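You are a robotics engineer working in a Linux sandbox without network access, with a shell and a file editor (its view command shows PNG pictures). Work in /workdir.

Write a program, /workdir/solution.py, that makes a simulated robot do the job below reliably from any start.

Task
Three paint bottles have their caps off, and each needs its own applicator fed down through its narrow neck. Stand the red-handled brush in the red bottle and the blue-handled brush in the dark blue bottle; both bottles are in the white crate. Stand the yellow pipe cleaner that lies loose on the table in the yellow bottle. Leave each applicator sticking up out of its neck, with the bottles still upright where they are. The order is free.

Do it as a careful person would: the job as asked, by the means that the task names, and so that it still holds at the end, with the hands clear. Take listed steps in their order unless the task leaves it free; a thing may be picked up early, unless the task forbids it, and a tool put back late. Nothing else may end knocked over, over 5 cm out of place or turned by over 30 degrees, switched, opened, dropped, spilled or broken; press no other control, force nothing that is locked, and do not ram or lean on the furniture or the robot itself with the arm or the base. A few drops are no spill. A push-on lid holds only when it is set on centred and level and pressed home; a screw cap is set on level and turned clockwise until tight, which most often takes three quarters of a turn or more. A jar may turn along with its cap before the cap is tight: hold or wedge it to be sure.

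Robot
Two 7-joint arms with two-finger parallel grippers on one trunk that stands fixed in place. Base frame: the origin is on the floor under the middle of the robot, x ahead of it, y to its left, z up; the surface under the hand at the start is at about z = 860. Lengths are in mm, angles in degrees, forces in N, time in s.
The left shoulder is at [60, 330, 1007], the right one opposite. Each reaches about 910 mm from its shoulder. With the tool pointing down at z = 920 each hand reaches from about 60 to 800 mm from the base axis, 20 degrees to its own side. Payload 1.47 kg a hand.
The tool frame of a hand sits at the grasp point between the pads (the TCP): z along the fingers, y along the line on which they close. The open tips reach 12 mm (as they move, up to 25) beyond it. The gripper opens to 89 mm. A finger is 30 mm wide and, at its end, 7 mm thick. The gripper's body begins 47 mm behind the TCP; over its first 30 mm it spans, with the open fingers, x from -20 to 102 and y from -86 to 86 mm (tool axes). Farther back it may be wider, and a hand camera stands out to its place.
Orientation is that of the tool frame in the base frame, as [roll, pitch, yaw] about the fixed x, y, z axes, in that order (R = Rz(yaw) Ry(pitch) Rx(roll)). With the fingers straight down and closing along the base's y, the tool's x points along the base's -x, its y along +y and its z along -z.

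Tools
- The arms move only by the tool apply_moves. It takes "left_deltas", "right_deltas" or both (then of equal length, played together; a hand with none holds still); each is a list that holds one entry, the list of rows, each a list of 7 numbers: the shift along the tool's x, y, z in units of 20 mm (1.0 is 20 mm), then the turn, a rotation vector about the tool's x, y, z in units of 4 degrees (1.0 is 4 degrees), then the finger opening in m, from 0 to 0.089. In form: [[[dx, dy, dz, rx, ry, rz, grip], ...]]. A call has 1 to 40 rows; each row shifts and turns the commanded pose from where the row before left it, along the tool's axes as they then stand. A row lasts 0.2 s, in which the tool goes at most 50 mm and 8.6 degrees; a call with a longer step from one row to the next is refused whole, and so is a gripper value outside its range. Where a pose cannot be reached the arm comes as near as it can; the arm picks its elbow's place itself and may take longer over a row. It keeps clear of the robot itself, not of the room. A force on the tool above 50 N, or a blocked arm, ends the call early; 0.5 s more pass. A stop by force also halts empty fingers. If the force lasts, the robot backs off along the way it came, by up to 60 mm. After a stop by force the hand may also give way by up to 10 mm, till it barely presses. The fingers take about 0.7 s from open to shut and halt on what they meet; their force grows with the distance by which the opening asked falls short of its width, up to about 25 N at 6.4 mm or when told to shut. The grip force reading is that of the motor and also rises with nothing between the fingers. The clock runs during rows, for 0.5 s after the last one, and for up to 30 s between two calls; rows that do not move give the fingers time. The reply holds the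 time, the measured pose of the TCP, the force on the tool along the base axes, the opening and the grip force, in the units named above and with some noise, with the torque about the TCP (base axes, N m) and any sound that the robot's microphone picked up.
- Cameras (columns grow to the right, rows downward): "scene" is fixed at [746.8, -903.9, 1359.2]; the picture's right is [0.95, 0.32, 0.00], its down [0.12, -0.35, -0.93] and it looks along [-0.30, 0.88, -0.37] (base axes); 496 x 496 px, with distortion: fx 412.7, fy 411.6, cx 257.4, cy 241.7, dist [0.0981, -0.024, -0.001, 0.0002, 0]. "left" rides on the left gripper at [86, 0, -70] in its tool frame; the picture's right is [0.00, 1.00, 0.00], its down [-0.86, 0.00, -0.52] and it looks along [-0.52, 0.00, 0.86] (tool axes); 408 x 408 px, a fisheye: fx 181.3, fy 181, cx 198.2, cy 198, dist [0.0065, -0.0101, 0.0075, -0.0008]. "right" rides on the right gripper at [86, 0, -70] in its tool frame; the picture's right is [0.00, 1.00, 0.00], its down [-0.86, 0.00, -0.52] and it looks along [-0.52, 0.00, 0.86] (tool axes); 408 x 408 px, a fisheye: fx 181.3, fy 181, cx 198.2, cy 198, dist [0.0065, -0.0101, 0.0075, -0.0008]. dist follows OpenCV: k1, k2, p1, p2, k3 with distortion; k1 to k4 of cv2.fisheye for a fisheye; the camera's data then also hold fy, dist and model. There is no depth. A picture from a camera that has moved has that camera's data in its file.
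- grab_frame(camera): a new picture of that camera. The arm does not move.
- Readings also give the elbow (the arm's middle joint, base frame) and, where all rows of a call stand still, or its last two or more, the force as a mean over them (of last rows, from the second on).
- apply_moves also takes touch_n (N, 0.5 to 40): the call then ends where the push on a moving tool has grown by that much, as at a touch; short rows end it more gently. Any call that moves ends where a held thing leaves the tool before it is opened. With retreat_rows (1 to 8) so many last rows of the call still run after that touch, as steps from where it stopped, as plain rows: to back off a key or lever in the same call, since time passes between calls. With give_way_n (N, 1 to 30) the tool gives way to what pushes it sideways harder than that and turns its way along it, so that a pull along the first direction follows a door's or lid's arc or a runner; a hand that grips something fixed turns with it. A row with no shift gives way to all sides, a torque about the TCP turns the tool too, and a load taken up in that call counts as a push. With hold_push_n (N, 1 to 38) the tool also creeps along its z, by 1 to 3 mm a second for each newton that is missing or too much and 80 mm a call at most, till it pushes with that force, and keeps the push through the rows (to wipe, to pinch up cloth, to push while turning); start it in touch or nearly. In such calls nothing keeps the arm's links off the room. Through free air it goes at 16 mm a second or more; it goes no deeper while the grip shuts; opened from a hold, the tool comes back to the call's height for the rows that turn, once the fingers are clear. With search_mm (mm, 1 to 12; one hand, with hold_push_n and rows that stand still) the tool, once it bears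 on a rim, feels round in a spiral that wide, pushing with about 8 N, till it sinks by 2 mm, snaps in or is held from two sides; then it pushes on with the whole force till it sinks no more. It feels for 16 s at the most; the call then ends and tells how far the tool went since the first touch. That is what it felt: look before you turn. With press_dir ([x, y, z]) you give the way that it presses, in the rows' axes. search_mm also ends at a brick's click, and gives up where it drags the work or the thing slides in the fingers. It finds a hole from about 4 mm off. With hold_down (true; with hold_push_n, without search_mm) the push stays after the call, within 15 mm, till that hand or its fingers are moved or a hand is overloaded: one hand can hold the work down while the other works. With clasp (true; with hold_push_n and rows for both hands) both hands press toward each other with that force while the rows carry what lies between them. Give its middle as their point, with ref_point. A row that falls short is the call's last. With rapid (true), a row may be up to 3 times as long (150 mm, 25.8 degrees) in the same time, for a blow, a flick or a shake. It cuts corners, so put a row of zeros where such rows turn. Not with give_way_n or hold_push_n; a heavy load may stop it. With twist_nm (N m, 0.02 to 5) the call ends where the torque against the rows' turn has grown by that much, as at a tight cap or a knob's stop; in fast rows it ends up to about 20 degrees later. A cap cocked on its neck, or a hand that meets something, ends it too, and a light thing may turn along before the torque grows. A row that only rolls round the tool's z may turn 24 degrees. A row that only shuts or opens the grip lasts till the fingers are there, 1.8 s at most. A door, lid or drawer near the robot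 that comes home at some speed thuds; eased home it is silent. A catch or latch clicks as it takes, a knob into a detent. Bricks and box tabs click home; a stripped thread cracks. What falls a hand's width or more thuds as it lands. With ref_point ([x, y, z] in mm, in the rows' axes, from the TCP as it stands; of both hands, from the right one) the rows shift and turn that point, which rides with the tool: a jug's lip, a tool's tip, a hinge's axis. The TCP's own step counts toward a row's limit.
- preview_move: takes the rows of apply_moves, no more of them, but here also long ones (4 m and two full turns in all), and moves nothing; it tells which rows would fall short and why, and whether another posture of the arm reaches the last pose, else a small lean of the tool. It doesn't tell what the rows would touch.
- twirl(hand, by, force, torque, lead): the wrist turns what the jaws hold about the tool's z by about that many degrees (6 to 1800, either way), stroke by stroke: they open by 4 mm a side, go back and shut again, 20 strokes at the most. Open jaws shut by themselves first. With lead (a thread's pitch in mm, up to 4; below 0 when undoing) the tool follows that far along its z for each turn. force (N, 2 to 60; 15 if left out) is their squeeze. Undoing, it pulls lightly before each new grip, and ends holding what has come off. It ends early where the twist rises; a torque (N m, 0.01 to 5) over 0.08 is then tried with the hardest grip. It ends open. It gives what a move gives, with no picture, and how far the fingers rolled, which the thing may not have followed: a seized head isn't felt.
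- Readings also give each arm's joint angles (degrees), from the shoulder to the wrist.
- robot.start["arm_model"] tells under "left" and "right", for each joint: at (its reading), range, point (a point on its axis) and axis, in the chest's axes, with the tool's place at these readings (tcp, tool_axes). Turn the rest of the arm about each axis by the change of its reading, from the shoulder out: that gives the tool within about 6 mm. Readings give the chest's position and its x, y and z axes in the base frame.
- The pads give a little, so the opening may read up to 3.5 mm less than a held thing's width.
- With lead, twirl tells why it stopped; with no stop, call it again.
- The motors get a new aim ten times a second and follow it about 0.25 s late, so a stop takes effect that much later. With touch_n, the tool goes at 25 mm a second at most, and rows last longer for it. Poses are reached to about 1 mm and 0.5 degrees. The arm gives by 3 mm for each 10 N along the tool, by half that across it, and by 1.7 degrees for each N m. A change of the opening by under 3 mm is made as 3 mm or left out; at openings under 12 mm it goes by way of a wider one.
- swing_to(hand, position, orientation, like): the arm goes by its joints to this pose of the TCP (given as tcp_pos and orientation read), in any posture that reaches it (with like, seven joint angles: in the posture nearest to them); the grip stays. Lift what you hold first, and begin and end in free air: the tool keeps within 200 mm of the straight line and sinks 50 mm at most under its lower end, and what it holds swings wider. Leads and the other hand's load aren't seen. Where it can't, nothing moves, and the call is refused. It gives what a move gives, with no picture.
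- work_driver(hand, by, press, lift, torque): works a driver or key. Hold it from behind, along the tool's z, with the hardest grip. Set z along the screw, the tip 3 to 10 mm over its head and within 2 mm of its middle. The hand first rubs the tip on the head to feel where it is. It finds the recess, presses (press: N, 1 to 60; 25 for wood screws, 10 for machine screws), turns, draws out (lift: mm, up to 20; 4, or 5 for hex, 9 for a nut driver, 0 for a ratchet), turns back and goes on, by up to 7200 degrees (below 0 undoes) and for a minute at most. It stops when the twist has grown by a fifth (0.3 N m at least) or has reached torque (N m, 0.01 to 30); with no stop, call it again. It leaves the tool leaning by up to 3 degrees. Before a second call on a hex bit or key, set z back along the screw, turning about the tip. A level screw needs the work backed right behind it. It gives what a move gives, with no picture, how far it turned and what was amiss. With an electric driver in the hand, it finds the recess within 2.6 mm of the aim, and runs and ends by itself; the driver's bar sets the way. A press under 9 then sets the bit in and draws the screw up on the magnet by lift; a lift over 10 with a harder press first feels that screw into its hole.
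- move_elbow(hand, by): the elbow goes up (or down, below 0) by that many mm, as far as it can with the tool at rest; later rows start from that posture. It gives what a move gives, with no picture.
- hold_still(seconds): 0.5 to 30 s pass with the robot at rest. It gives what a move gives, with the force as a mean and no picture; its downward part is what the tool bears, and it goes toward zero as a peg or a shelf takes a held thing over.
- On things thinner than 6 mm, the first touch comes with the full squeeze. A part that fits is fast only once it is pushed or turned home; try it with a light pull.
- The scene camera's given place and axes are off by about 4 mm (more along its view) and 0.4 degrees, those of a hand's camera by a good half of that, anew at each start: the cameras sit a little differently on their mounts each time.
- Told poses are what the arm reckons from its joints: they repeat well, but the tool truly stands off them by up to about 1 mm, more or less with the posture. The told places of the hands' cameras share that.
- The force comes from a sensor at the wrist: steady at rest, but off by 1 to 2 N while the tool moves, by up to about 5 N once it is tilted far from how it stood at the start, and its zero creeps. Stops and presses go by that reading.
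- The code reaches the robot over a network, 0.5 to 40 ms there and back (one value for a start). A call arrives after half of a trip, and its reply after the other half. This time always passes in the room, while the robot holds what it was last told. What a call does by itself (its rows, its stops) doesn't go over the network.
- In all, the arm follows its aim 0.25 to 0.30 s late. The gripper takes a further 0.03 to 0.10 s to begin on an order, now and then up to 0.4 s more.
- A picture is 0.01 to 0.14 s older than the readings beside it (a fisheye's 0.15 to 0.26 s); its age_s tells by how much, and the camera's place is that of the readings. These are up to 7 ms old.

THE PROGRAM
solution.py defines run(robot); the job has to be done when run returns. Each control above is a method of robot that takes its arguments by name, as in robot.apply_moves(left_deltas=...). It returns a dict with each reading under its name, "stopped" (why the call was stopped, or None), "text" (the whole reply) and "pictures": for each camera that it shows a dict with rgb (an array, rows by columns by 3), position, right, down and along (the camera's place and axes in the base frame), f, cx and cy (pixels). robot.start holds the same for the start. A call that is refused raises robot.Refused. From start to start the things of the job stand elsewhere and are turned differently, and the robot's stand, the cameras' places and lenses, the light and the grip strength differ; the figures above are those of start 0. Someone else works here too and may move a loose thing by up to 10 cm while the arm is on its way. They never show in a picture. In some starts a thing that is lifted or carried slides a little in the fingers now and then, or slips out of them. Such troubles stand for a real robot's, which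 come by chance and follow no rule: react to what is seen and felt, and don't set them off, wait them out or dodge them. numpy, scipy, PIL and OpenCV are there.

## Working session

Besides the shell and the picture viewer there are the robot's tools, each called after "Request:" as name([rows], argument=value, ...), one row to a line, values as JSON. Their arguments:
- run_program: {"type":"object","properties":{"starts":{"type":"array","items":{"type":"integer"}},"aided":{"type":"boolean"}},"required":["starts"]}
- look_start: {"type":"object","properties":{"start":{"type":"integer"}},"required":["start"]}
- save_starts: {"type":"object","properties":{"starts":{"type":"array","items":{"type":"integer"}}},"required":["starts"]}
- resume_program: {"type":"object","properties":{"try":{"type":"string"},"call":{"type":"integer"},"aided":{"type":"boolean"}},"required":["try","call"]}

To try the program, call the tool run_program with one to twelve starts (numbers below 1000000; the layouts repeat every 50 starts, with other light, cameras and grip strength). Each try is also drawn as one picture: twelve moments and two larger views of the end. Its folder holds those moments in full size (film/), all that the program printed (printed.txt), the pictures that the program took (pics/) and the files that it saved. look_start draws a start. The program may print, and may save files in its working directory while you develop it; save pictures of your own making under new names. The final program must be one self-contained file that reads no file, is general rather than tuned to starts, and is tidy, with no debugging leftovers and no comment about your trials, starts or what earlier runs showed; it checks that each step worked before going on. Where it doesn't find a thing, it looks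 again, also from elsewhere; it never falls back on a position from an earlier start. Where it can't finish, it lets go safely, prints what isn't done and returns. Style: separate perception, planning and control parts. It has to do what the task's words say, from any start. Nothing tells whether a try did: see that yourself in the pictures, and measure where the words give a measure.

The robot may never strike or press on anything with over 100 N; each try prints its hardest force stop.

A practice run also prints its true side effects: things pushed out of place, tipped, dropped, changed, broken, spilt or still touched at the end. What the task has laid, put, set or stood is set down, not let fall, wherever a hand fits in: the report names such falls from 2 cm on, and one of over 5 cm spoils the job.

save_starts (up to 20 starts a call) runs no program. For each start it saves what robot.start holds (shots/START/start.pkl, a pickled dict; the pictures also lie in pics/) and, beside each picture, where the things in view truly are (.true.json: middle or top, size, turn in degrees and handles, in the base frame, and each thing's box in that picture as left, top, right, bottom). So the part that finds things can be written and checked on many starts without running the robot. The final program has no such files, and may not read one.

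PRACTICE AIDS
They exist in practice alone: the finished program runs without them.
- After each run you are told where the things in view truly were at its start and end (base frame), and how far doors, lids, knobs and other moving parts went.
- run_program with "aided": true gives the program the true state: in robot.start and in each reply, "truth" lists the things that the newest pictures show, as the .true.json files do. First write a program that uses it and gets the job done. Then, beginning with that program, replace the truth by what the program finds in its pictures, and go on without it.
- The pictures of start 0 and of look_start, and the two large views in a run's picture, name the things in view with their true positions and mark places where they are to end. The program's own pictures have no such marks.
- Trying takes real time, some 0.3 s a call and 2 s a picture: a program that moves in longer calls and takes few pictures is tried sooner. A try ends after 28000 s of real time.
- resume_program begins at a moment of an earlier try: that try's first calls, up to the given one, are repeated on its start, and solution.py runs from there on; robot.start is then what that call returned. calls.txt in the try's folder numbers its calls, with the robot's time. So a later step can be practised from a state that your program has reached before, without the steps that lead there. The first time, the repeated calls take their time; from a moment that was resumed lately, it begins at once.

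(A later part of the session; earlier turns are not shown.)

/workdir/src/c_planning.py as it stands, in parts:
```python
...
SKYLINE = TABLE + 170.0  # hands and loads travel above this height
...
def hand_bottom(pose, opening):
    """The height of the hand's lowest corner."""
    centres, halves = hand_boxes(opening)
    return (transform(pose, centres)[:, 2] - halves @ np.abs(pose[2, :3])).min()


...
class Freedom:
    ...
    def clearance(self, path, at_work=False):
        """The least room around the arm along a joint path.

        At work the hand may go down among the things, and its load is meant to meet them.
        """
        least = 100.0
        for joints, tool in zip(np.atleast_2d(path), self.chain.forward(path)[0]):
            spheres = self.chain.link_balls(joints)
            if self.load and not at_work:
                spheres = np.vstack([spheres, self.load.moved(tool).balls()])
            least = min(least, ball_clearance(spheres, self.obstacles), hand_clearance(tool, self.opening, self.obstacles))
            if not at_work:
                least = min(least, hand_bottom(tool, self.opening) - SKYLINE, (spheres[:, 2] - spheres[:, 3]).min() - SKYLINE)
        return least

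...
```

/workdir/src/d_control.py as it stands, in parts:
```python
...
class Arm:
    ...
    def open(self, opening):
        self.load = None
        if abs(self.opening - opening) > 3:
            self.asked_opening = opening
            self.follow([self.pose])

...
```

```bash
s=s.replace('''def with_camera_at(''','''def roll_pitch_yaw(pose):
    axes = pose[:3, :3]
    yaw = azimuth(axes[:, 0])
    rest = turn(UP, -yaw) @ axes
    return [*np.degrees([np.arctan2(-rest[1, 2], rest[1, 1]), np.arctan2(-rest[2, 0], rest[0, 0])]).tolist(), float(yaw)]


def with_camera_at(''')
s=s.replace('''def bottle_balls(neck):''','''def distance_to_axis(stick, point):
    return np.linalg.norm(point - stick.at(stick.place_of(point)))


def bottle_balls(neck):''')
open(p,'w').write(s)
p='/workdir/src/b_perception.py'; s=open(p).read()
s=s.replace("def find_mount_error(views):","def find_mount_error(view):").replace("views[0].project(","view.project(").replace("np.mean([view.rgb for view in views], axis=(0, 3))","view.rgb.mean(axis=2)")
s=s.replace('''# -------------------------------------------------------------- bottles
''','''def is_standing(kind, neck, view, backdrop):
    """Whether something of the stick's colour has come to stick up out of the neck."""
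    height = min(kind.length + (kind.hook[0] if kind.hook else 0) - BOTTLE_DEPTH, 60.0)
    points = grid(pointing(neck + (height / 2 + 3) * UP, (view.eye - neck) * [1, 1, 0], UP), height / 2 - 3, 28, 1.0)
    gained = dye(view.colours(points), STICK_DYES[kind.colour]) - dye(backdrop.colours(points), STICK_DYES[kind.colour])
    evidence = soft(np.nan_to_num(change(view, backdrop, points)), 0.2) + soft(np.nan_to_num(gained), 0.08)
    return (evidence.max(axis=0) - np.median(evidence, axis=0)).mean() > 0.45


# -------------------------------------------------------------- bottles
''')
s+='''

def columns(points, necks):
    """Spheres that fill the room under the points, leaving out the known bottles."""
    for neck in necks:
        points = points[np.linalg.norm(points[:, :2] - neck[:2], axis=1) > BOTTLE_RADIUS + 12]
    cells = {(x, y, z) for x, y, top in np.round((points - TABLE * UP) / 8) for z in np.arange(top, 0, -1)}
    return balls(8 * np.reshape(sorted(cells), (-1, 3)) + TABLE * UP, 6.0)
'''
s=s.replace("match_neck(colour, views, neck, (14, 14), np.arange(-12, 13, 2.0), 0.5)","match_neck(colour, views, neck, (14, 14), np.arange(0, 15, 2.0), 0.5)")
s=s.replace("match_neck(colour, views, np.array([*centre[:2], TABLE + BOTTLE_HEIGHT]), reach, (0, 7, 14), 1.5)","match_neck(colour, views, centre, reach, (1, 8), 1.5)")
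s=s.replace("level(*(centre + lift * UP))","level(*centre[:2], TABLE + BOTTLE_HEIGHT + lift)").replace("The likeliest centre of the rim near `centre`, and its score.","The likeliest centre of the rim near `centre`, and its score; the bottle stands `lifts` above the table.")
open(p,'w').write(s)
EOF
cat > build.sh <<'EOF'
#!/bin/sh
cd /workdir
if [ "$1" = final ]; then cat src/*.py > solution.py; else cat src/*.py dev/hook.py > solution.py; fi
EOF
cat > dev/fake.py <<'EOF'
"""Kinematic stand-in for the robot with true positions as perception: tests the planning on all layouts."""
import sys, json, time; sys.path.insert(0, '/workdir/dev')
from lib import *
import srcall as S
class Fake:
    class Refused(Exception): pass
    def __init__(s, n, tweak=None):
        s.start = pickle.load(open(f'/workdir/shots/{n}/start.pkl', 'rb')); s.r = dict(s.start); s.ch = {h: Chain(s.start, h) for h in ('left', 'right')}
        s.T = layout(n); s.log = []; s.travelled = 0
    def put(s, h, q):
        t = s.ch[h].forward(q)[0][0]; s.travelled += np.abs(q - s.r[h + '_joint angles']).max()
        s.r.update({h + '_tcp_pos': t[:3, 3], h + '_orientation': roll_pitch_yaw(t), h + '_joint angles': q, 'stopped': None}); s.log.append((h, q, t))
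        import traceback
        if VERBOSE: print('   ', h[0], '/'.join(f.name for f in traceback.extract_stack() if 'srcall' in f.filename and f.name not in ('run', 'persist', '<lambda>', 'stand', 'follow', 'travel')), t[:3, 3].round(), q.round())
        return dict(s.r)
    def swing_to(s, hand, position, orientation, like):
        goal = make_pose(position, Rotation.from_euler('xyz', orientation, degrees=True).as_matrix())
        return s.put(hand, s.ch[hand].solve(goal, like, 10)[0][0])
    def apply_moves(s, touch_n=None, **k):
        (key, (rows,)), = k.items(); h = key.split('_')[0]; p = pose_of(s.r, h); q = np.array(s.r[h + '_joint angles']); stop = None
        arm = getattr(s.job, h)
        for row in rows:
            assert np.linalg.norm(row[:3]) * 20 <= 50 and np.linalg.norm(row[3:6]) * 4 <= 8.6, row
            p = p @ make_pose(np.array(row[:3]) * 20, Rotation.from_rotvec(np.array(row[3:6]) * 4, degrees=True).as_matrix()); q = s.ch[h].solve(p, q, 10)[0][0]
            if touch_n and (hand_bottom(p, 20) < TABLE + 0.3 or arm.load and arm.held.axis[2] > .8 and arm.load.moved(p).place_of(s.job.necks[arm.load.kind.colour]) > deepest_feed(arm.load)): stop = 'touch'; break
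        s.r[h + '_opening'] = max(rows[-1][6] * 1000, 5); r = s.put(h, q); r['stopped'] = stop; return r
    def grab_frame(s, camera): return {'pictures': {camera: s.start['pictures'][camera]}}
def layout(n):
    T = {}
    for f in glob.glob(f'/workdir/shots/{n}/pics/*.true.json'):
        d = json.load(open(f)); d = d['things'] if isinstance(d, dict) else d
        for t in d: T[(t['name'], tuple(t.get('centre', t.get('top'))))] = t
    return list(T.values())
VERBOSE = '-v' in sys.argv
def trial(n):
    robot = Fake(n); by = lambda name: [t for t in robot.T if t['name'] == name]
    red = np.array(by('paint red')[0]['top']) + 142 * UP
    yb = by('paint yellow')
    necks = {'red': red, 'blue': red + [48, 37, 0], 'yellow': np.array(yb[0]['top']) + 142 * UP}
    sticks = {}
    for k, t in zip((BLUE_BRUSH, RED_BRUSH), by('art brush')):
        ax = -heading(t['yaw']); sticks[k] = Stick(k, np.array(t['centre']) - 112.5 * ax - UP, ax, -UP)
    assert len(sticks) == 2
    sticks[PIPE_CLEANER] = Stick(PIPE_CLEANER, red * [1, 1, 0] + [309.5 - 800, -275 + 13, 862.7], heading(180), unit([0, .3, -1]))
    rim = lambda c, r, z: [red * [1, 1, 0] + [*c, z] + r * heading(a) for a in range(0, 360, 10)]
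    S.find_lying = lambda kind, *a: sticks[kind]
    S.confirm_lying = lambda stick, *a: stick
    S.find_neck = lambda c, *a: necks[c]
    S.confirm_neck = lambda c, *a: necks[c]
    S.find_clutter = lambda *a: np.array(rim((-257, -240), 45, 946) + rim((-300, 258), 34, 920) + rim((-176, 50), 60, 884))
    S.find_held = lambda load, *a: load
    S.fit_hook = lambda stick, *a: (stick, 1)
    S.is_standing = lambda *a: True
    S.find_mount_error = lambda v: np.zeros(3)
    init = S.Job.__dict__.get('_init', S.Job.__init__); S.Job._init = init
    def hooked(self, r): init(self, r); r.job = self
    S.Job.__init__ = hooked
    lay = S.Job.__dict__.get('_lay', S.Job.lay_down); S.Job._lay = lay
    def lay2(self, arm):
        load = arm.load; print('lay down', load.kind.name, arm.side); lay(self, arm); st = load.moved(robot.log[-3][2]); sticks[load.kind] = replace(st, tip=st.tip * [1, 1, 0] + 863 * UP, bend=np.cross(UP, st.axis))
    S.Job.lay_down = lay2
    feed = S.Job.__dict__.get('_aim', S.Job.aim); S.Job._aim = feed
    def aim2(self, c):
        r = feed(self, c); e = self.right.pose[:3, :3] @ CAMERA_PLACE + self.right.pose[:3, 3] - r[0].neck
        print(f'   {c}: swerve {r[0].direction - azimuth(r[0].neck - self.left.chain.shoulder):.0f} lean {r[0].lean} q', self.left.joints.round(), f'eye {(azimuth(e) - r[0].direction + 180) % 360 - 180:.0f} deg {np.hypot(*e[:2]):.0f}', self.right.joints.round()); return r
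    S.Job.aim = aim2
    t = time.time(); print('start', n); S.run(robot); print(f'   {len(robot.log)} moves, joint travel {robot.travelled:.0f}, top {max(l[2][2,3] for l in robot.log):.0f}, {time.time() - t:.0f}s', flush=True)
if __name__ == '__main__':
    for n in [a for a in sys.argv[1:] if a != '-v']:
        try: trial(int(n))
        except (IndexError, AssertionError) as e: print('start', n, 'no truth', repr(e))
EOF
python3 dev/fake.py 2 -v 2>&1 | head -190
```

```text
start 2
Setback: the right arm has no clear pose to rest.
Setback: the right arm has no clear pose to rest.
Setback: the right arm has no clear pose to rest.
Setback: the right arm has no clear pose to rest.
Setback: the right arm has no clear pose to rest.
Setback: the right arm has no clear pose to rest.
Setback: the right arm has no clear pose to rest.
Setback: the right arm has no clear pose to rest.
Setback: the right arm has no clear pose to rest.
Setback: the right arm has no clear pose to rest.
Setback: the right arm has no clear pose to rest.
Setback: the right arm has no clear pose to rest.
Setback: the right arm has no clear pose to rest.
Setback: the right arm has no clear pose to rest.
Setback: the right arm has no clear pose to rest.
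Setback: the right arm has no clear pose to rest.
Setback: the right arm has no clear pose to rest.
Setback: the right arm has no clear pose to rest.
Setback: the right arm has no clear pose to rest.
Setback: the right arm has no clear pose to rest.
Setback: the right arm has no clear pose to rest.
Not done: the blue brush does not stand in the blue bottle.
Not done: the red brush does not stand in the red bottle.
Not done: the pipe cleaner does not stand in the yellow bottle.
Traceback (most recent call last):
  File "/workdir/dev/fake.py", line 70, in <module>
    try: trial(int(n))
         ~~~~~^^^^^^^^
  File "/workdir/dev/fake.py", line 67, in trial
    t = time.time(); print('start', n); S.run(robot); print(f'   {len(robot.log)} moves, joint travel {robot.travelled:.0f}, top {max(l[2][2,3] for l in robot.log):.0f}, {time.time() - t:.0f}s', flush=True)
                                                                                                                                  ~~~^^^^^^^^^^^^^^^^^^^^^^^^^^^^^^
ValueError: max() iterable argument is empty
```

```bash
cd /workdir; python3 - <<'EOF'
p='src/c_planning.py'; s=open(p).read()
s=s.replace('''                least = min(least, hand_bottom(tool, self.opening) - SKYLINE, (spheres[:, 2] - spheres[:, 3]).min() - SKYLINE)
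''','''                outer = spheres[np.linalg.norm(spheres[:, :3] - self.chain.shoulder, axis=1) > 200]
                least = min(least, hand_bottom(tool, self.opening) - SKYLINE, (outer[:, 2] - outer[:, 3]).min() - SKYLINE)
''')
open(p,'w').write(s)
EOF
python3 dev/fake.py 2 -v 2>&1 | head -190
```

```text
start 2
    l search_table/survey/swing [ 319.  292. 1110.] [  5. -54.   0. 139.   4.  81. -15.]
    r search_table/survey/swing [ 319. -192. 1110.] [ 30. -48.   0. 136.  -2.  77.  10.]
    l search_table/survey/swing [ 389.  232. 1110.] [ 16. -38.  -0. 131.   1.  72.  -4.]
    r search_table/survey/swing [ 389. -132. 1110.] [ 33. -30.   0. 126.  -3.  70.  14.]
    l search_table/survey/swing [ 319.  172. 1110.] [ 34. -46.   0. 135.  -3.  76.  14.]
    r search_table/survey/swing [ 319.  -72. 1110.] [ 49. -33.   0. 127.  -7.  72.  31.]
    l search_table/survey/swing [ 459.  232. 1110.] [ 13. -25.  -0. 122.   2.  68.  -8.]
    r search_table/survey/swing [ 459. -132. 1110.] [ 27. -18.  -0. 116.  -2.  67.   8.]
    r measure_neck/park/swing [ 330. -470. 1200.] [-29. -40.  -0. 117.   2.  88.  -9.]
    l measure_neck/search_crate/swing [ 729.  153. 1120.] [ 15.  11.   0. 106.   2.   8.  -5.]
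    l measure_neck/search_crate/swing [ 780.   64. 1120.] [20. 26.  0. 85.  2. 14. -6.]
    l measure_neck/search_crate/swing [ 732.  -26. 1120.] [27. 24.  1. 88.  1. 13. -8.]
    l measure_neck/swing [ 777.  110. 1090.] [ 17.  36.  -0.  59.   1.  56. -11.]
    l measure_neck/swing [ 793.  171. 1090.] [12. 36. -0. 59. -1. 56. 11.]
    l measure_neck/swing [ 805.  135. 1089.] [15. 43. -0. 46.  0. 60. -0.]
    l pick_up/park/swing [ 330.  470. 1200.] [-29. -40.  -0. 117.   2.  88.  -9.]
    r pick_up/pinch/swing [ 376.   39. 1085.] [49.  2.  0. 96.  0. 83. 31.]
    r pick_up/pinch/open [ 376.   39. 1085.] [49.  2.  0. 96.  0. 83. 31.]
    r pick_up/pinch/line [376.  39. 915.] [ 49.   6.   0. 118.  -0.  55.  31.]
    r pick_up/pinch/settle/line [376.  39. 899.] [ 49.   7.   0. 120.  -0.  53.  31.]
    r pick_up/pinch/feel [376.  39. 885.] [ 49.   9.   0. 121.  -0.  51.  31.]
    r pick_up/pinch/grip [376.  39. 885.] [ 49.   9.   0. 121.  -0.  51.  31.]
    r pick_up/pinch/line [ 376.   39. 1085.] [49.  2.  0. 96.  0. 83. 31.]
    r hand_over/offer/swing [ 332.   57. 1171.] [ 34. -12.  -1. 111.  51.  79.  52.]
    r hand_over/offer/swing [ 425.  -21. 1170.] [ 19. -26.  -0. 142. 105.  63.  60.]
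    l hand_over/offer/swing [ 317.   29. 1204.] [ 50. -54.  -1. 152.   7.  21. -26.]
    r hand_over/offer/measure_load/settle/line [ 420.  -46. 1170.] [ 17. -28.  -3. 145. 102.  65.  61.]
    l hand_over/open [ 317.   29. 1204.] [ 50. -54.  -1. 152.   7.  21. -26.]
    l hand_over/swing [ 377.   26. 1295.] [ 43. -41.  -1. 129.   7.  32.  -8.]
    l hand_over/line [ 404.   -3. 1272.] [ 44. -34.  -0. 128.   7.  26.  -9.]
    l hand_over/settle/line [ 418.  -19. 1260.] [ 44. -30.  -0. 128.   8.  23.  -9.]
    l hand_over/grip [ 418.  -19. 1260.] [ 44. -30.  -0. 128.   8.  23.  -9.]
    r hand_over/open [ 420.  -46. 1170.] [ 17. -28.  -3. 145. 102.  65.  61.]
    r hand_over/line [ 400. -134. 1170.] [ 11. -35. -14. 149.  88.  76.  65.]
    r feed/aim/park/swing [ 330. -470. 1200.] [-29. -40.  -0. 117.   2.  88.  -9.]
    l feed/aim/swing [ 790.  139. 1256.] [15. 19. -0. 80.  0. 15. -0.]
    r feed/aim/watch_feed/swing [ 811.    9. 1096.] [ 22.  41.   0.  63.  56.  28. -52.]
    l feed/aim/measure_load/settle/line [ 815.  133. 1255.] [15. 26. -0. 71.  0. 18. -0.]
   blue: swerve 0 lean 6 q [15. 26. -0. 71.  0. 18. -0.] eye -90 deg 150 [ 22.  41.   0.  63.  56.  28. -52.]
    l feed/line [ 818.  132. 1221.] [15. 26.  0. 76.  0. 12. -0.]
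    l feed/feel [ 823.  131. 1176.] [15. 28.  0. 81.  0.  6. -0.]
    l feed/feel [ 836.  127. 1064.] [15. 36.  0. 85.  0. -5. -0.]
    l feed/line [ 836.  127. 1065.] [15. 36.  0. 85.  0. -5. -0.]
    l feed/open [ 836.  127. 1065.] [15. 36.  0. 85.  0. -5. -0.]
    l feed/line [ 758.  148. 1104.] [ 15.  17.   0. 106.   0.  -8.  -0.]
    r measure_neck/park/swing [ 330. -470. 1200.] [-29. -40.  -0. 117.   2.  88.  -9.]
    l measure_neck/open [ 758.  148. 1104.] [ 15.  17.   0. 106.   0.  -8.  -0.]
    l measure_neck/swing [ 728.   77. 1090.] [ 21.  26.   0.  74.   1.  50. -11.]
    l measure_neck/swing [ 748.  137. 1090.] [16. 26. -0. 74. -1. 50. 11.]
    l measure_neck/swing [ 758.  101. 1089.] [18. 31. -0. 66.  0. 53. -0.]
    l pick_up/park/swing [ 330.  470. 1200.] [-29. -40.  -0. 117.   2.  88.  -9.]
    r pick_up/pinch/open [ 330. -470. 1200.] [-29. -40.  -0. 117.   2.  88.  -9.]
    r pick_up/pinch/swing/swing [ 448. -196. 1166.] [ 19. -17.  -0. 103.   1.  86.  32.]
    r pick_up/pinch/swing/swing [ 269.  137. 1085.] [66.  7.  0. 89. -0. 84. 73.]
    r pick_up/pinch/open [ 269.  137. 1085.] [66.  7.  0. 89. -0. 84. 73.]
    r pick_up/pinch/line [269. 137. 915.] [ 66.  11.   0. 112.  -0.  57.  73.]
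    r pick_up/pinch/settle/line [269. 137. 899.] [ 66.  12.   0. 114.  -0.  54.  73.]
    r pick_up/pinch/feel [269. 137. 885.] [ 66.  13.   0. 115.  -0.  52.  73.]
    r pick_up/pinch/grip [269. 137. 885.] [ 66.  13.   0. 115.  -0.  52.  73.]
    r pick_up/pinch/line [ 269.  137. 1085.] [66.  7.  0. 89. -0. 84. 73.]
    r hand_over/offer/swing [ 283.  102. 1176.] [ 42. -10.  -0. 107.  51.  79. -17.]
    r hand_over/offer/swing [ 425.  -21. 1170.] [  18.  -26.   -0.  142.  105.   63. -120.]
    l hand_over/offer/swing [ 317.   29. 1204.] [ 50. -54.  -1. 152.   7.  21. -26.]
    r hand_over/offer/measure_load/settle/line [ 420.  -46. 1170.] [  17.  -28.   -3.  145.  102.   65. -119.]
    l hand_over/open [ 317.   29. 1204.] [ 50. -54.  -1. 152.   7.  21. -26.]
    l hand_over/swing [ 377.   26. 1295.] [ 43. -41.  -1. 129.   7.  32.  -8.]
    l hand_over/line [ 404.   -3. 1272.] [ 44. -34.  -0. 128.   7.  26.  -9.]
    l hand_over/settle/line [ 418.  -19. 1260.] [ 44. -30.  -0. 128.   8.  23.  -9.]
    l hand_over/grip [ 418.  -19. 1260.] [ 44. -30.  -0. 128.   8.  23.  -9.]
    r hand_over/open [ 420.  -46. 1170.] [  17.  -28.   -3.  145.  102.   65. -119.]
    r hand_over/line [ 400. -134. 1170.] [  11.  -35.  -14.  149.   88.   76. -115.]
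    r feed/aim/park/swing [ 330. -470. 1200.] [-29. -40.  -0. 117.   2.  88.  -9.]
    l feed/aim/swing [ 743.  106. 1256.] [18. 12. -0. 90.  0. 12. -0.]
    r feed/aim/watch_feed/swing [ 727.  -22. 1094.] [ 25.  20.  -0. 102.  -0.  -5.   0.]
    l feed/aim/measure_load/settle/line [ 767.   98. 1256.] [18. 17. -0. 83.  0. 14. -0.]
   red: swerve 0 lean 6 q [18. 17. -0. 83.  0. 14. -0.] eye -110 deg 150 [ 25.  20.  -0. 102.  -0.  -5.   0.]
    l feed/line [ 771.   97. 1221.] [18. 18.  0. 88.  0.  8. -0.]
    l feed/feel [ 775.   95. 1176.] [18. 20.  0. 92.  0.  2. -0.]
    l feed/feel [ 788.   91. 1064.] [18. 29.  0. 97.  0. -9. -0.]
    l feed/line [ 788.   91. 1065.] [18. 29.  0. 97.  0. -9. -0.]
    l feed/open [ 788.   91. 1065.] [18. 29.  0. 97.  0. -9. -0.]
    l feed/line [ 712.  116. 1104.] [ 18.  11.   0. 115.   0. -10.  -0.]
    r measure_neck/park/swing [ 330. -470. 1200.] [-29. -40.  -0. 117.   2.  88.  -9.]
    l measure_neck/open [ 712.  116. 1104.] [ 18.  11.   0. 115.   0. -10.  -0.]
    l measure_neck/swing [ 291. -148. 1082.] [ 64. -11.   0. 122.   0.  40.  -0.]
    l measure_neck/swing [ 357. -112. 1083.] [ 56. -11.   0. 121.  -1.  40.  12.]
    l measure_neck/swing [ 340. -145. 1082.] [ 59.  -8.   0. 118.   0.  40.  -0.]
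    l pick_up/park/swing/swing [ 485.  211. 1153.] [ 15. -24.  -0. 117.   1.  64.  -4.]
    l pick_up/park/swing/swing [ 330.  470. 1200.] [-29. -40.  -0. 117.   2.  88.  -9.]
    r pick_up/pinch/open [ 330. -470. 1200.] [-29. -40.  -0. 117.   2.  88.  -9.]
    r pick_up/pinch/swing [ 238. -175. 1085.] [  40.  -47.    1.  136.    0.   92. -139.]
    r pick_up/pinch/open [ 238. -175. 1085.] [  40.  -47.    1.  136.    0.   92. -139.]
    r pick_up/pinch/line [ 237. -175.  915.] [  40.  -48.    1.  164.    1.   64. -139.]
    r pick_up/pinch/settle/line [ 237. -175.  899.] [  40.  -47.    1.  166.    1.   61. -139.]
    r pick_up/pinch/feel [ 237. -175.  885.] [  40.  -45.    1.  168.    1.   58. -139.]
    r pick_up/pinch/grip [ 237. -175.  885.] [  40.  -45.    1.  168.    1.   58. -139.]
    r pick_up/pinch/line [ 237. -175. 1085.] [  40.  -47.    1.  136.    0.   92. -139.]
    r hand_over/offer/swing [ 238. -175. 1145.] [  40.  -44.    0.  123.    0.  100. -139.]
    r hand_over/offer/swing [ 248.  -49. 1145.] [  25.  -27.   -1.  124.   45.   97. -126.]
    r hand_over/offer/swing [ 433.  -22. 1197.] [   9.  -10.   -0.  125.   90.   89. -115.]
    r hand_over/offer/swing [ 433.  -22. 1137.] [   9.   -6.   -0.  129.   90.   90. -124.]
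    l hand_over/offer/swing [ 305.  -13. 1129.] [ 80. -31.  -0. 139. -67.  66.  90.]
    r hand_over/offer/measure_load/settle/line [ 437.  -48. 1137.] [   7.   -6.   -2.  129.   88.   93. -124.]
    l hand_over/open [ 305.  -13. 1129.] [ 80. -31.  -0. 139. -67.  66.  90.]
    l hand_over/swing [ 371.  111. 1318.] [  8. -21.  -6. 101.  59. 101. -85.]
    l hand_over/swing [ 444.   43. 1258.] [ 11. -10.  -0. 100.  60.  88. -89.]
    l hand_over/swing [ 444.   43. 1258.] [ 11. -10.  -0. 100.  60.  88. -89.]
    l hand_over/line [ 438.    4. 1235.] [ 13. -10.   4. 104.  61.  81. -89.]
    l hand_over/settle/line [ 435.  -17. 1223.] [ 14.  -9.   6. 105.  61.  77. -90.]
    l hand_over/grip [ 435.  -17. 1223.] [ 14.  -9.   6. 105.  61.  77. -90.]
    r hand_over/open [ 437.  -48. 1137.] [   7.   -6.   -2.  129.   88.   93. -124.]
    r hand_over/line [ 450. -137. 1137.] [   1.   -3.  -10.  126.   80.  104. -124.]
    r feed/aim/park/swing [ 330. -470. 1200.] [-29. -40.  -0. 117.   2.  88.  -9.]
    l feed/aim/swing [ 435.  -17. 1283.] [ 14.  -7.   5.  95.  60.  82. -82.]
    l feed/aim/swing [ 433.  -60. 1221.] [ 36. -13.   3. 105.  27.  53. -40.]
    l feed/aim/swing [ 345. -153. 1274.] [ 59. -18.   0. 116.  -0.  22.   0.]
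    l feed/aim/swing [ 345. -153. 1214.] [ 59. -18.   0. 126.  -0.  12.   0.]
    r feed/aim/watch_feed/swing [ 297. -375. 1160.] [-36. -36.  -1. 120.  25. 109. -64.]
    r feed/aim/watch_feed/swing [ 280. -285. 1087.] [ -45.  -39.   -0.  146.   47.  115. -127.]
    l feed/aim/measure_load/settle/line [ 359. -176. 1214.] [ 59. -13.   0. 121.  -0.  12.   0.]
   yellow: swerve 0 lean 0 q [ 59. -13.   0. 121.  -0.  12.   0.] eye -65 deg 150 [ -45.  -39.   -0.  146.   47.  115. -127.]
    l feed/line [ 358. -175. 1179.] [ 59. -12.   0. 126.  -0.   6.   0.]
    l feed/feel [ 359. -176. 1134.] [ 59. -10.   0. 131.  -0.  -1.   0.]
    l feed/feel [ 359. -176. 1031.] [ 59.   0.   0. 139.   0. -20.  -0.]
    l feed/line [ 359. -176. 1032.] [ 59.   0.   0. 139.   0. -19.  -0.]
    l feed/open [ 359. -176. 1032.] [ 59.   0.   0. 139.   0. -19.  -0.]
    l feed/line [ 319. -108. 1077.] [ 59. -20.   0. 151.  -0. -11.   0.]
    r rest/park/swing [ 297. -375. 1160.] [-36. -36.  -1. 120.  25. 109. -64.]
    r rest/park/swing [ 330. -470. 1200.] [-29. -40.  -0. 117.   2.  88.  -9.]
    l rest/park/swing/swing [ 503.  208. 1130.] [ 15. -30.  -0. 134.   1.  39.  -4.]
    l rest/park/swing/swing [ 330.  470. 1200.] [-29. -40.  -0. 117.   2.  88.  -9.]
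Done: all three applicators stand in their bottles.
   128 moves, joint travel 3849, top 1318, 10s
```

```bash
cd /workdir && ls && cat build.sh && wc -l src/*.py dev/*.py && cat src/a_geometry.py
```

```text
build.sh
dev
pics
runs
shots
solution.py
src
start0
tools_ls.py
tools_ls2.py
up.py
v
#!/bin/sh
cd /workdir
if [ "$1" = final ]; then cat src/*.py > solution.py; else cat src/*.py dev/hook.py > solution.py; fi
  191 src/a_geometry.py
  336 src/b_perception.py
  412 src/c_planning.py
  120 src/d_control.py
  367 src/e_job.py
  109 dev/aided_job.py
   81 dev/base.py
   71 dev/fake.py
   17 dev/grid.py
   33 dev/hook.py
   23 dev/lib.py
   24 dev/mounts.py
   17 dev/pics.py
   14 dev/show.py
 1815 total
"""Stands two brushes and a pipe cleaner in their paint bottles.

Each applicator is pinched off the table by the right hand and handed over in
the air.  The left hand takes it by its upper end and feeds it down the neck,
while the camera of the right hand checks how it sits in the fingers.

Lengths are in mm, angles in degrees, poses are 4 x 4 matrices in the base frame.
"""
from dataclasses import dataclass, replace
from itertools import product

import cv2
import numpy as np
from scipy import ndimage
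from scipy.spatial.transform import Rotation

TABLE = 860.0
UP = np.array([0.0, 0.0, 1.0])

CAMERA_PLACE = np.array([86.0, 0.0, -70.0])  # in the tool frame
CAMERA_AXES = np.array([[0.0, -0.8559, -0.5171], [1.0, 0.0, 0.0], [0.0, -0.5171, 0.8559]])
FINGER_REACH = 25.0  # of the nearly shut finger tips beyond the TCP

BOTTLE_HEIGHT = 146.0
BOTTLE_DEPTH = 143.0  # from the rim to the floor inside
BOTTLE_RADIUS = 26.0
NECK_RADIUS = 10.5


class Setback(Exception):
    """A step did not work out; the text tells what was seen or felt."""


# ============================================================== geometry

def unit(vector):
    vector = np.asarray(vector, float)
    return vector / np.linalg.norm(vector, axis=-1, keepdims=True)


def heading(angle):
    return np.array([np.cos(np.radians(angle)), np.sin(np.radians(angle)), 0.0])


def azimuth(vector):
    return np.degrees(np.arctan2(vector[1], vector[0]))


def angle_between(a, b):
    return np.degrees(np.arccos(np.clip(unit(a) @ unit(b), -1, 1)))


def turn(axis, angle):
    return Rotation.from_rotvec(unit(axis) * np.radians(angle)).as_matrix()


def across(vector, axis):
    """The unit vector along the part of `vector` that is square to `axis`."""
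    axis = unit(axis)
    return unit(vector - axis * np.dot(vector, axis))


def make_pose(point, axes):
    pose = np.eye(4)
    pose[:3, :3], pose[:3, 3] = axes, point
    return pose


def pointing(point, z, x):
    """The pose at `point` with this z axis and its x axis as near to `x` as can be."""
    z, x = unit(z), across(np.asarray(x, float), z)
    return make_pose(point, np.column_stack([x, np.cross(z, x), z]))


def reaching(point, direction, dip):
    """The tool pose that points `dip` below the horizontal, its camera on the upper side."""
    ahead = heading(direction)
    sin, cos = np.sin(np.radians(dip)), np.cos(np.radians(dip))
    return pointing(point, cos * ahead - sin * UP, sin * ahead + cos * UP)


def roll_pitch_yaw(pose):
    axes = pose[:3, :3]
    yaw = azimuth(axes[:, 0])
    rest = turn(UP, -yaw) @ axes
    return [*np.degrees([np.arctan2(-rest[1, 2], rest[1, 1]), np.arctan2(-rest[2, 0], rest[0, 0])]).tolist(), float(yaw)]


def with_camera_at(eye, pose):
    """The pose with the same axes that has its camera at `eye`."""
    return make_pose(eye - pose[:3, :3] @ CAMERA_PLACE, pose[:3, :3])


def shifted(pose, by):
    return make_pose(pose[:3, 3] + by, pose[:3, :3])


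def backed_off(pose, by):
    return shifted(pose, -by * pose[:3, 2])


def transform(pose, points):
    return np.asarray(points) @ pose[:3, :3].T + pose[:3, 3]


def gap(a, b):
    """Distance and angle between two poses."""
    angle = Rotation.from_matrix(a[:3, :3].T @ b[:3, :3]).magnitude()
    return np.linalg.norm(a[:3, 3] - b[:3, 3]), np.degrees(angle)


def between(a, b, step, step_angle=8.0):
    """Evenly spaced poses after `a` up to `b`."""
    distance, angle = gap(a, b)
    count = int(max(1, np.ceil(distance / step), np.ceil(angle / step_angle)))
    spin = Rotation.from_matrix(a[:3, :3].T @ b[:3, :3]).as_rotvec()
    return [make_pose(a[:3, 3] + share * (b[:3, 3] - a[:3, 3]),
                      a[:3, :3] @ Rotation.from_rotvec(share * spin).as_matrix())
            for share in np.arange(1, count + 1) / count]


def balls(points, radius):
    """Spheres, as rows of x, y, z and radius."""
    points = np.reshape(points, (-1, 3))
    return np.column_stack([points, np.broadcast_to(radius, len(points))])


@dataclass(frozen=True)
class Kind:
    """An applicator.  Places along it count from the end that goes into the paint."""
    name: str
    colour: str
    length: float  # of the straight part
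    profile: tuple  # places and the radii there
    dyed_from: float  # where the colour begins
    pinch_at: tuple  # best, lowest and highest place for the hand that picks it up
    hold_at: float  # place for the hand that feeds it in
    hook: tuple = None  # how far the bent upper end goes on, and how far to the side

    def radius(self, places):
        return np.interp(places, *self.profile)


BRUSH_PROFILE = ((0, 12, 29, 59, 90, 150, 225), (0.8, 2.8, 2.8, 3.3, 4.5, 3.7, 1.3))
BLUE_BRUSH = Kind("blue brush", "blue", 225.0, BRUSH_PROFILE, 59.0, (105.0, 65.0, 145.0), 190.0)
RED_BRUSH = replace(BLUE_BRUSH, name="red brush", colour="red")
PIPE_CLEANER = Kind("pipe cleaner", "yellow", 152.0, ((0, 152), (2.7, 2.7)), 0.0,
                    (72.0, 17.0, 107.0), 153.0, hook=(13.0, 19.0))


@dataclass(frozen=True)
class Stick:
    """An applicator at some place."""
    kind: Kind
    tip: np.ndarray
    axis: np.ndarray  # from the tip to the upper end
    bend: np.ndarray  # square to the axis: the side to which a hook points

    def at(self, places):
        return self.tip + np.multiply.outer(places, self.axis)

    def place_of(self, point):
        return float((point - self.tip) @ self.axis)

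    def moved(self, pose):
        return Stick(self.kind, transform(pose, self.tip), pose[:3, :3] @ self.axis, pose[:3, :3] @ self.bend)

    def offset_from(self, other):
        """How far the farther end lies from that of `other`."""
        ends = [0.0, self.kind.length]
        return np.linalg.norm(self.at(ends) - other.at(ends), axis=1).max()

    def hook_points(self, shares):
        onward, aside = self.kind.hook
        return self.at(self.kind.length) + np.outer(shares, onward * self.axis + aside * self.bend)

    def balls(self):
        places = np.linspace(0, self.kind.length, 30)
        shaft = balls(self.at(places), self.kind.radius(places))
        return np.vstack([shaft, balls(self.hook_points([0.3, 0.6, 1.0]), 2.7)]) if self.kind.hook else shaft


def distance_to_axis(stick, point):
    return np.linalg.norm(point - stick.at(stick.place_of(point)))


def bottle_balls(neck):
    """Spheres that fill the upright bottle whose rim is centred at `neck`."""
    depths = np.arange(38.0, BOTTLE_HEIGHT, 10.0)
    return np.vstack([balls(neck - np.outer(depths, UP), BOTTLE_RADIUS + 1),
                      balls([neck - 5 * UP + 7 * heading(a) for a in range(0, 360, 60)], 6.0)])
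```

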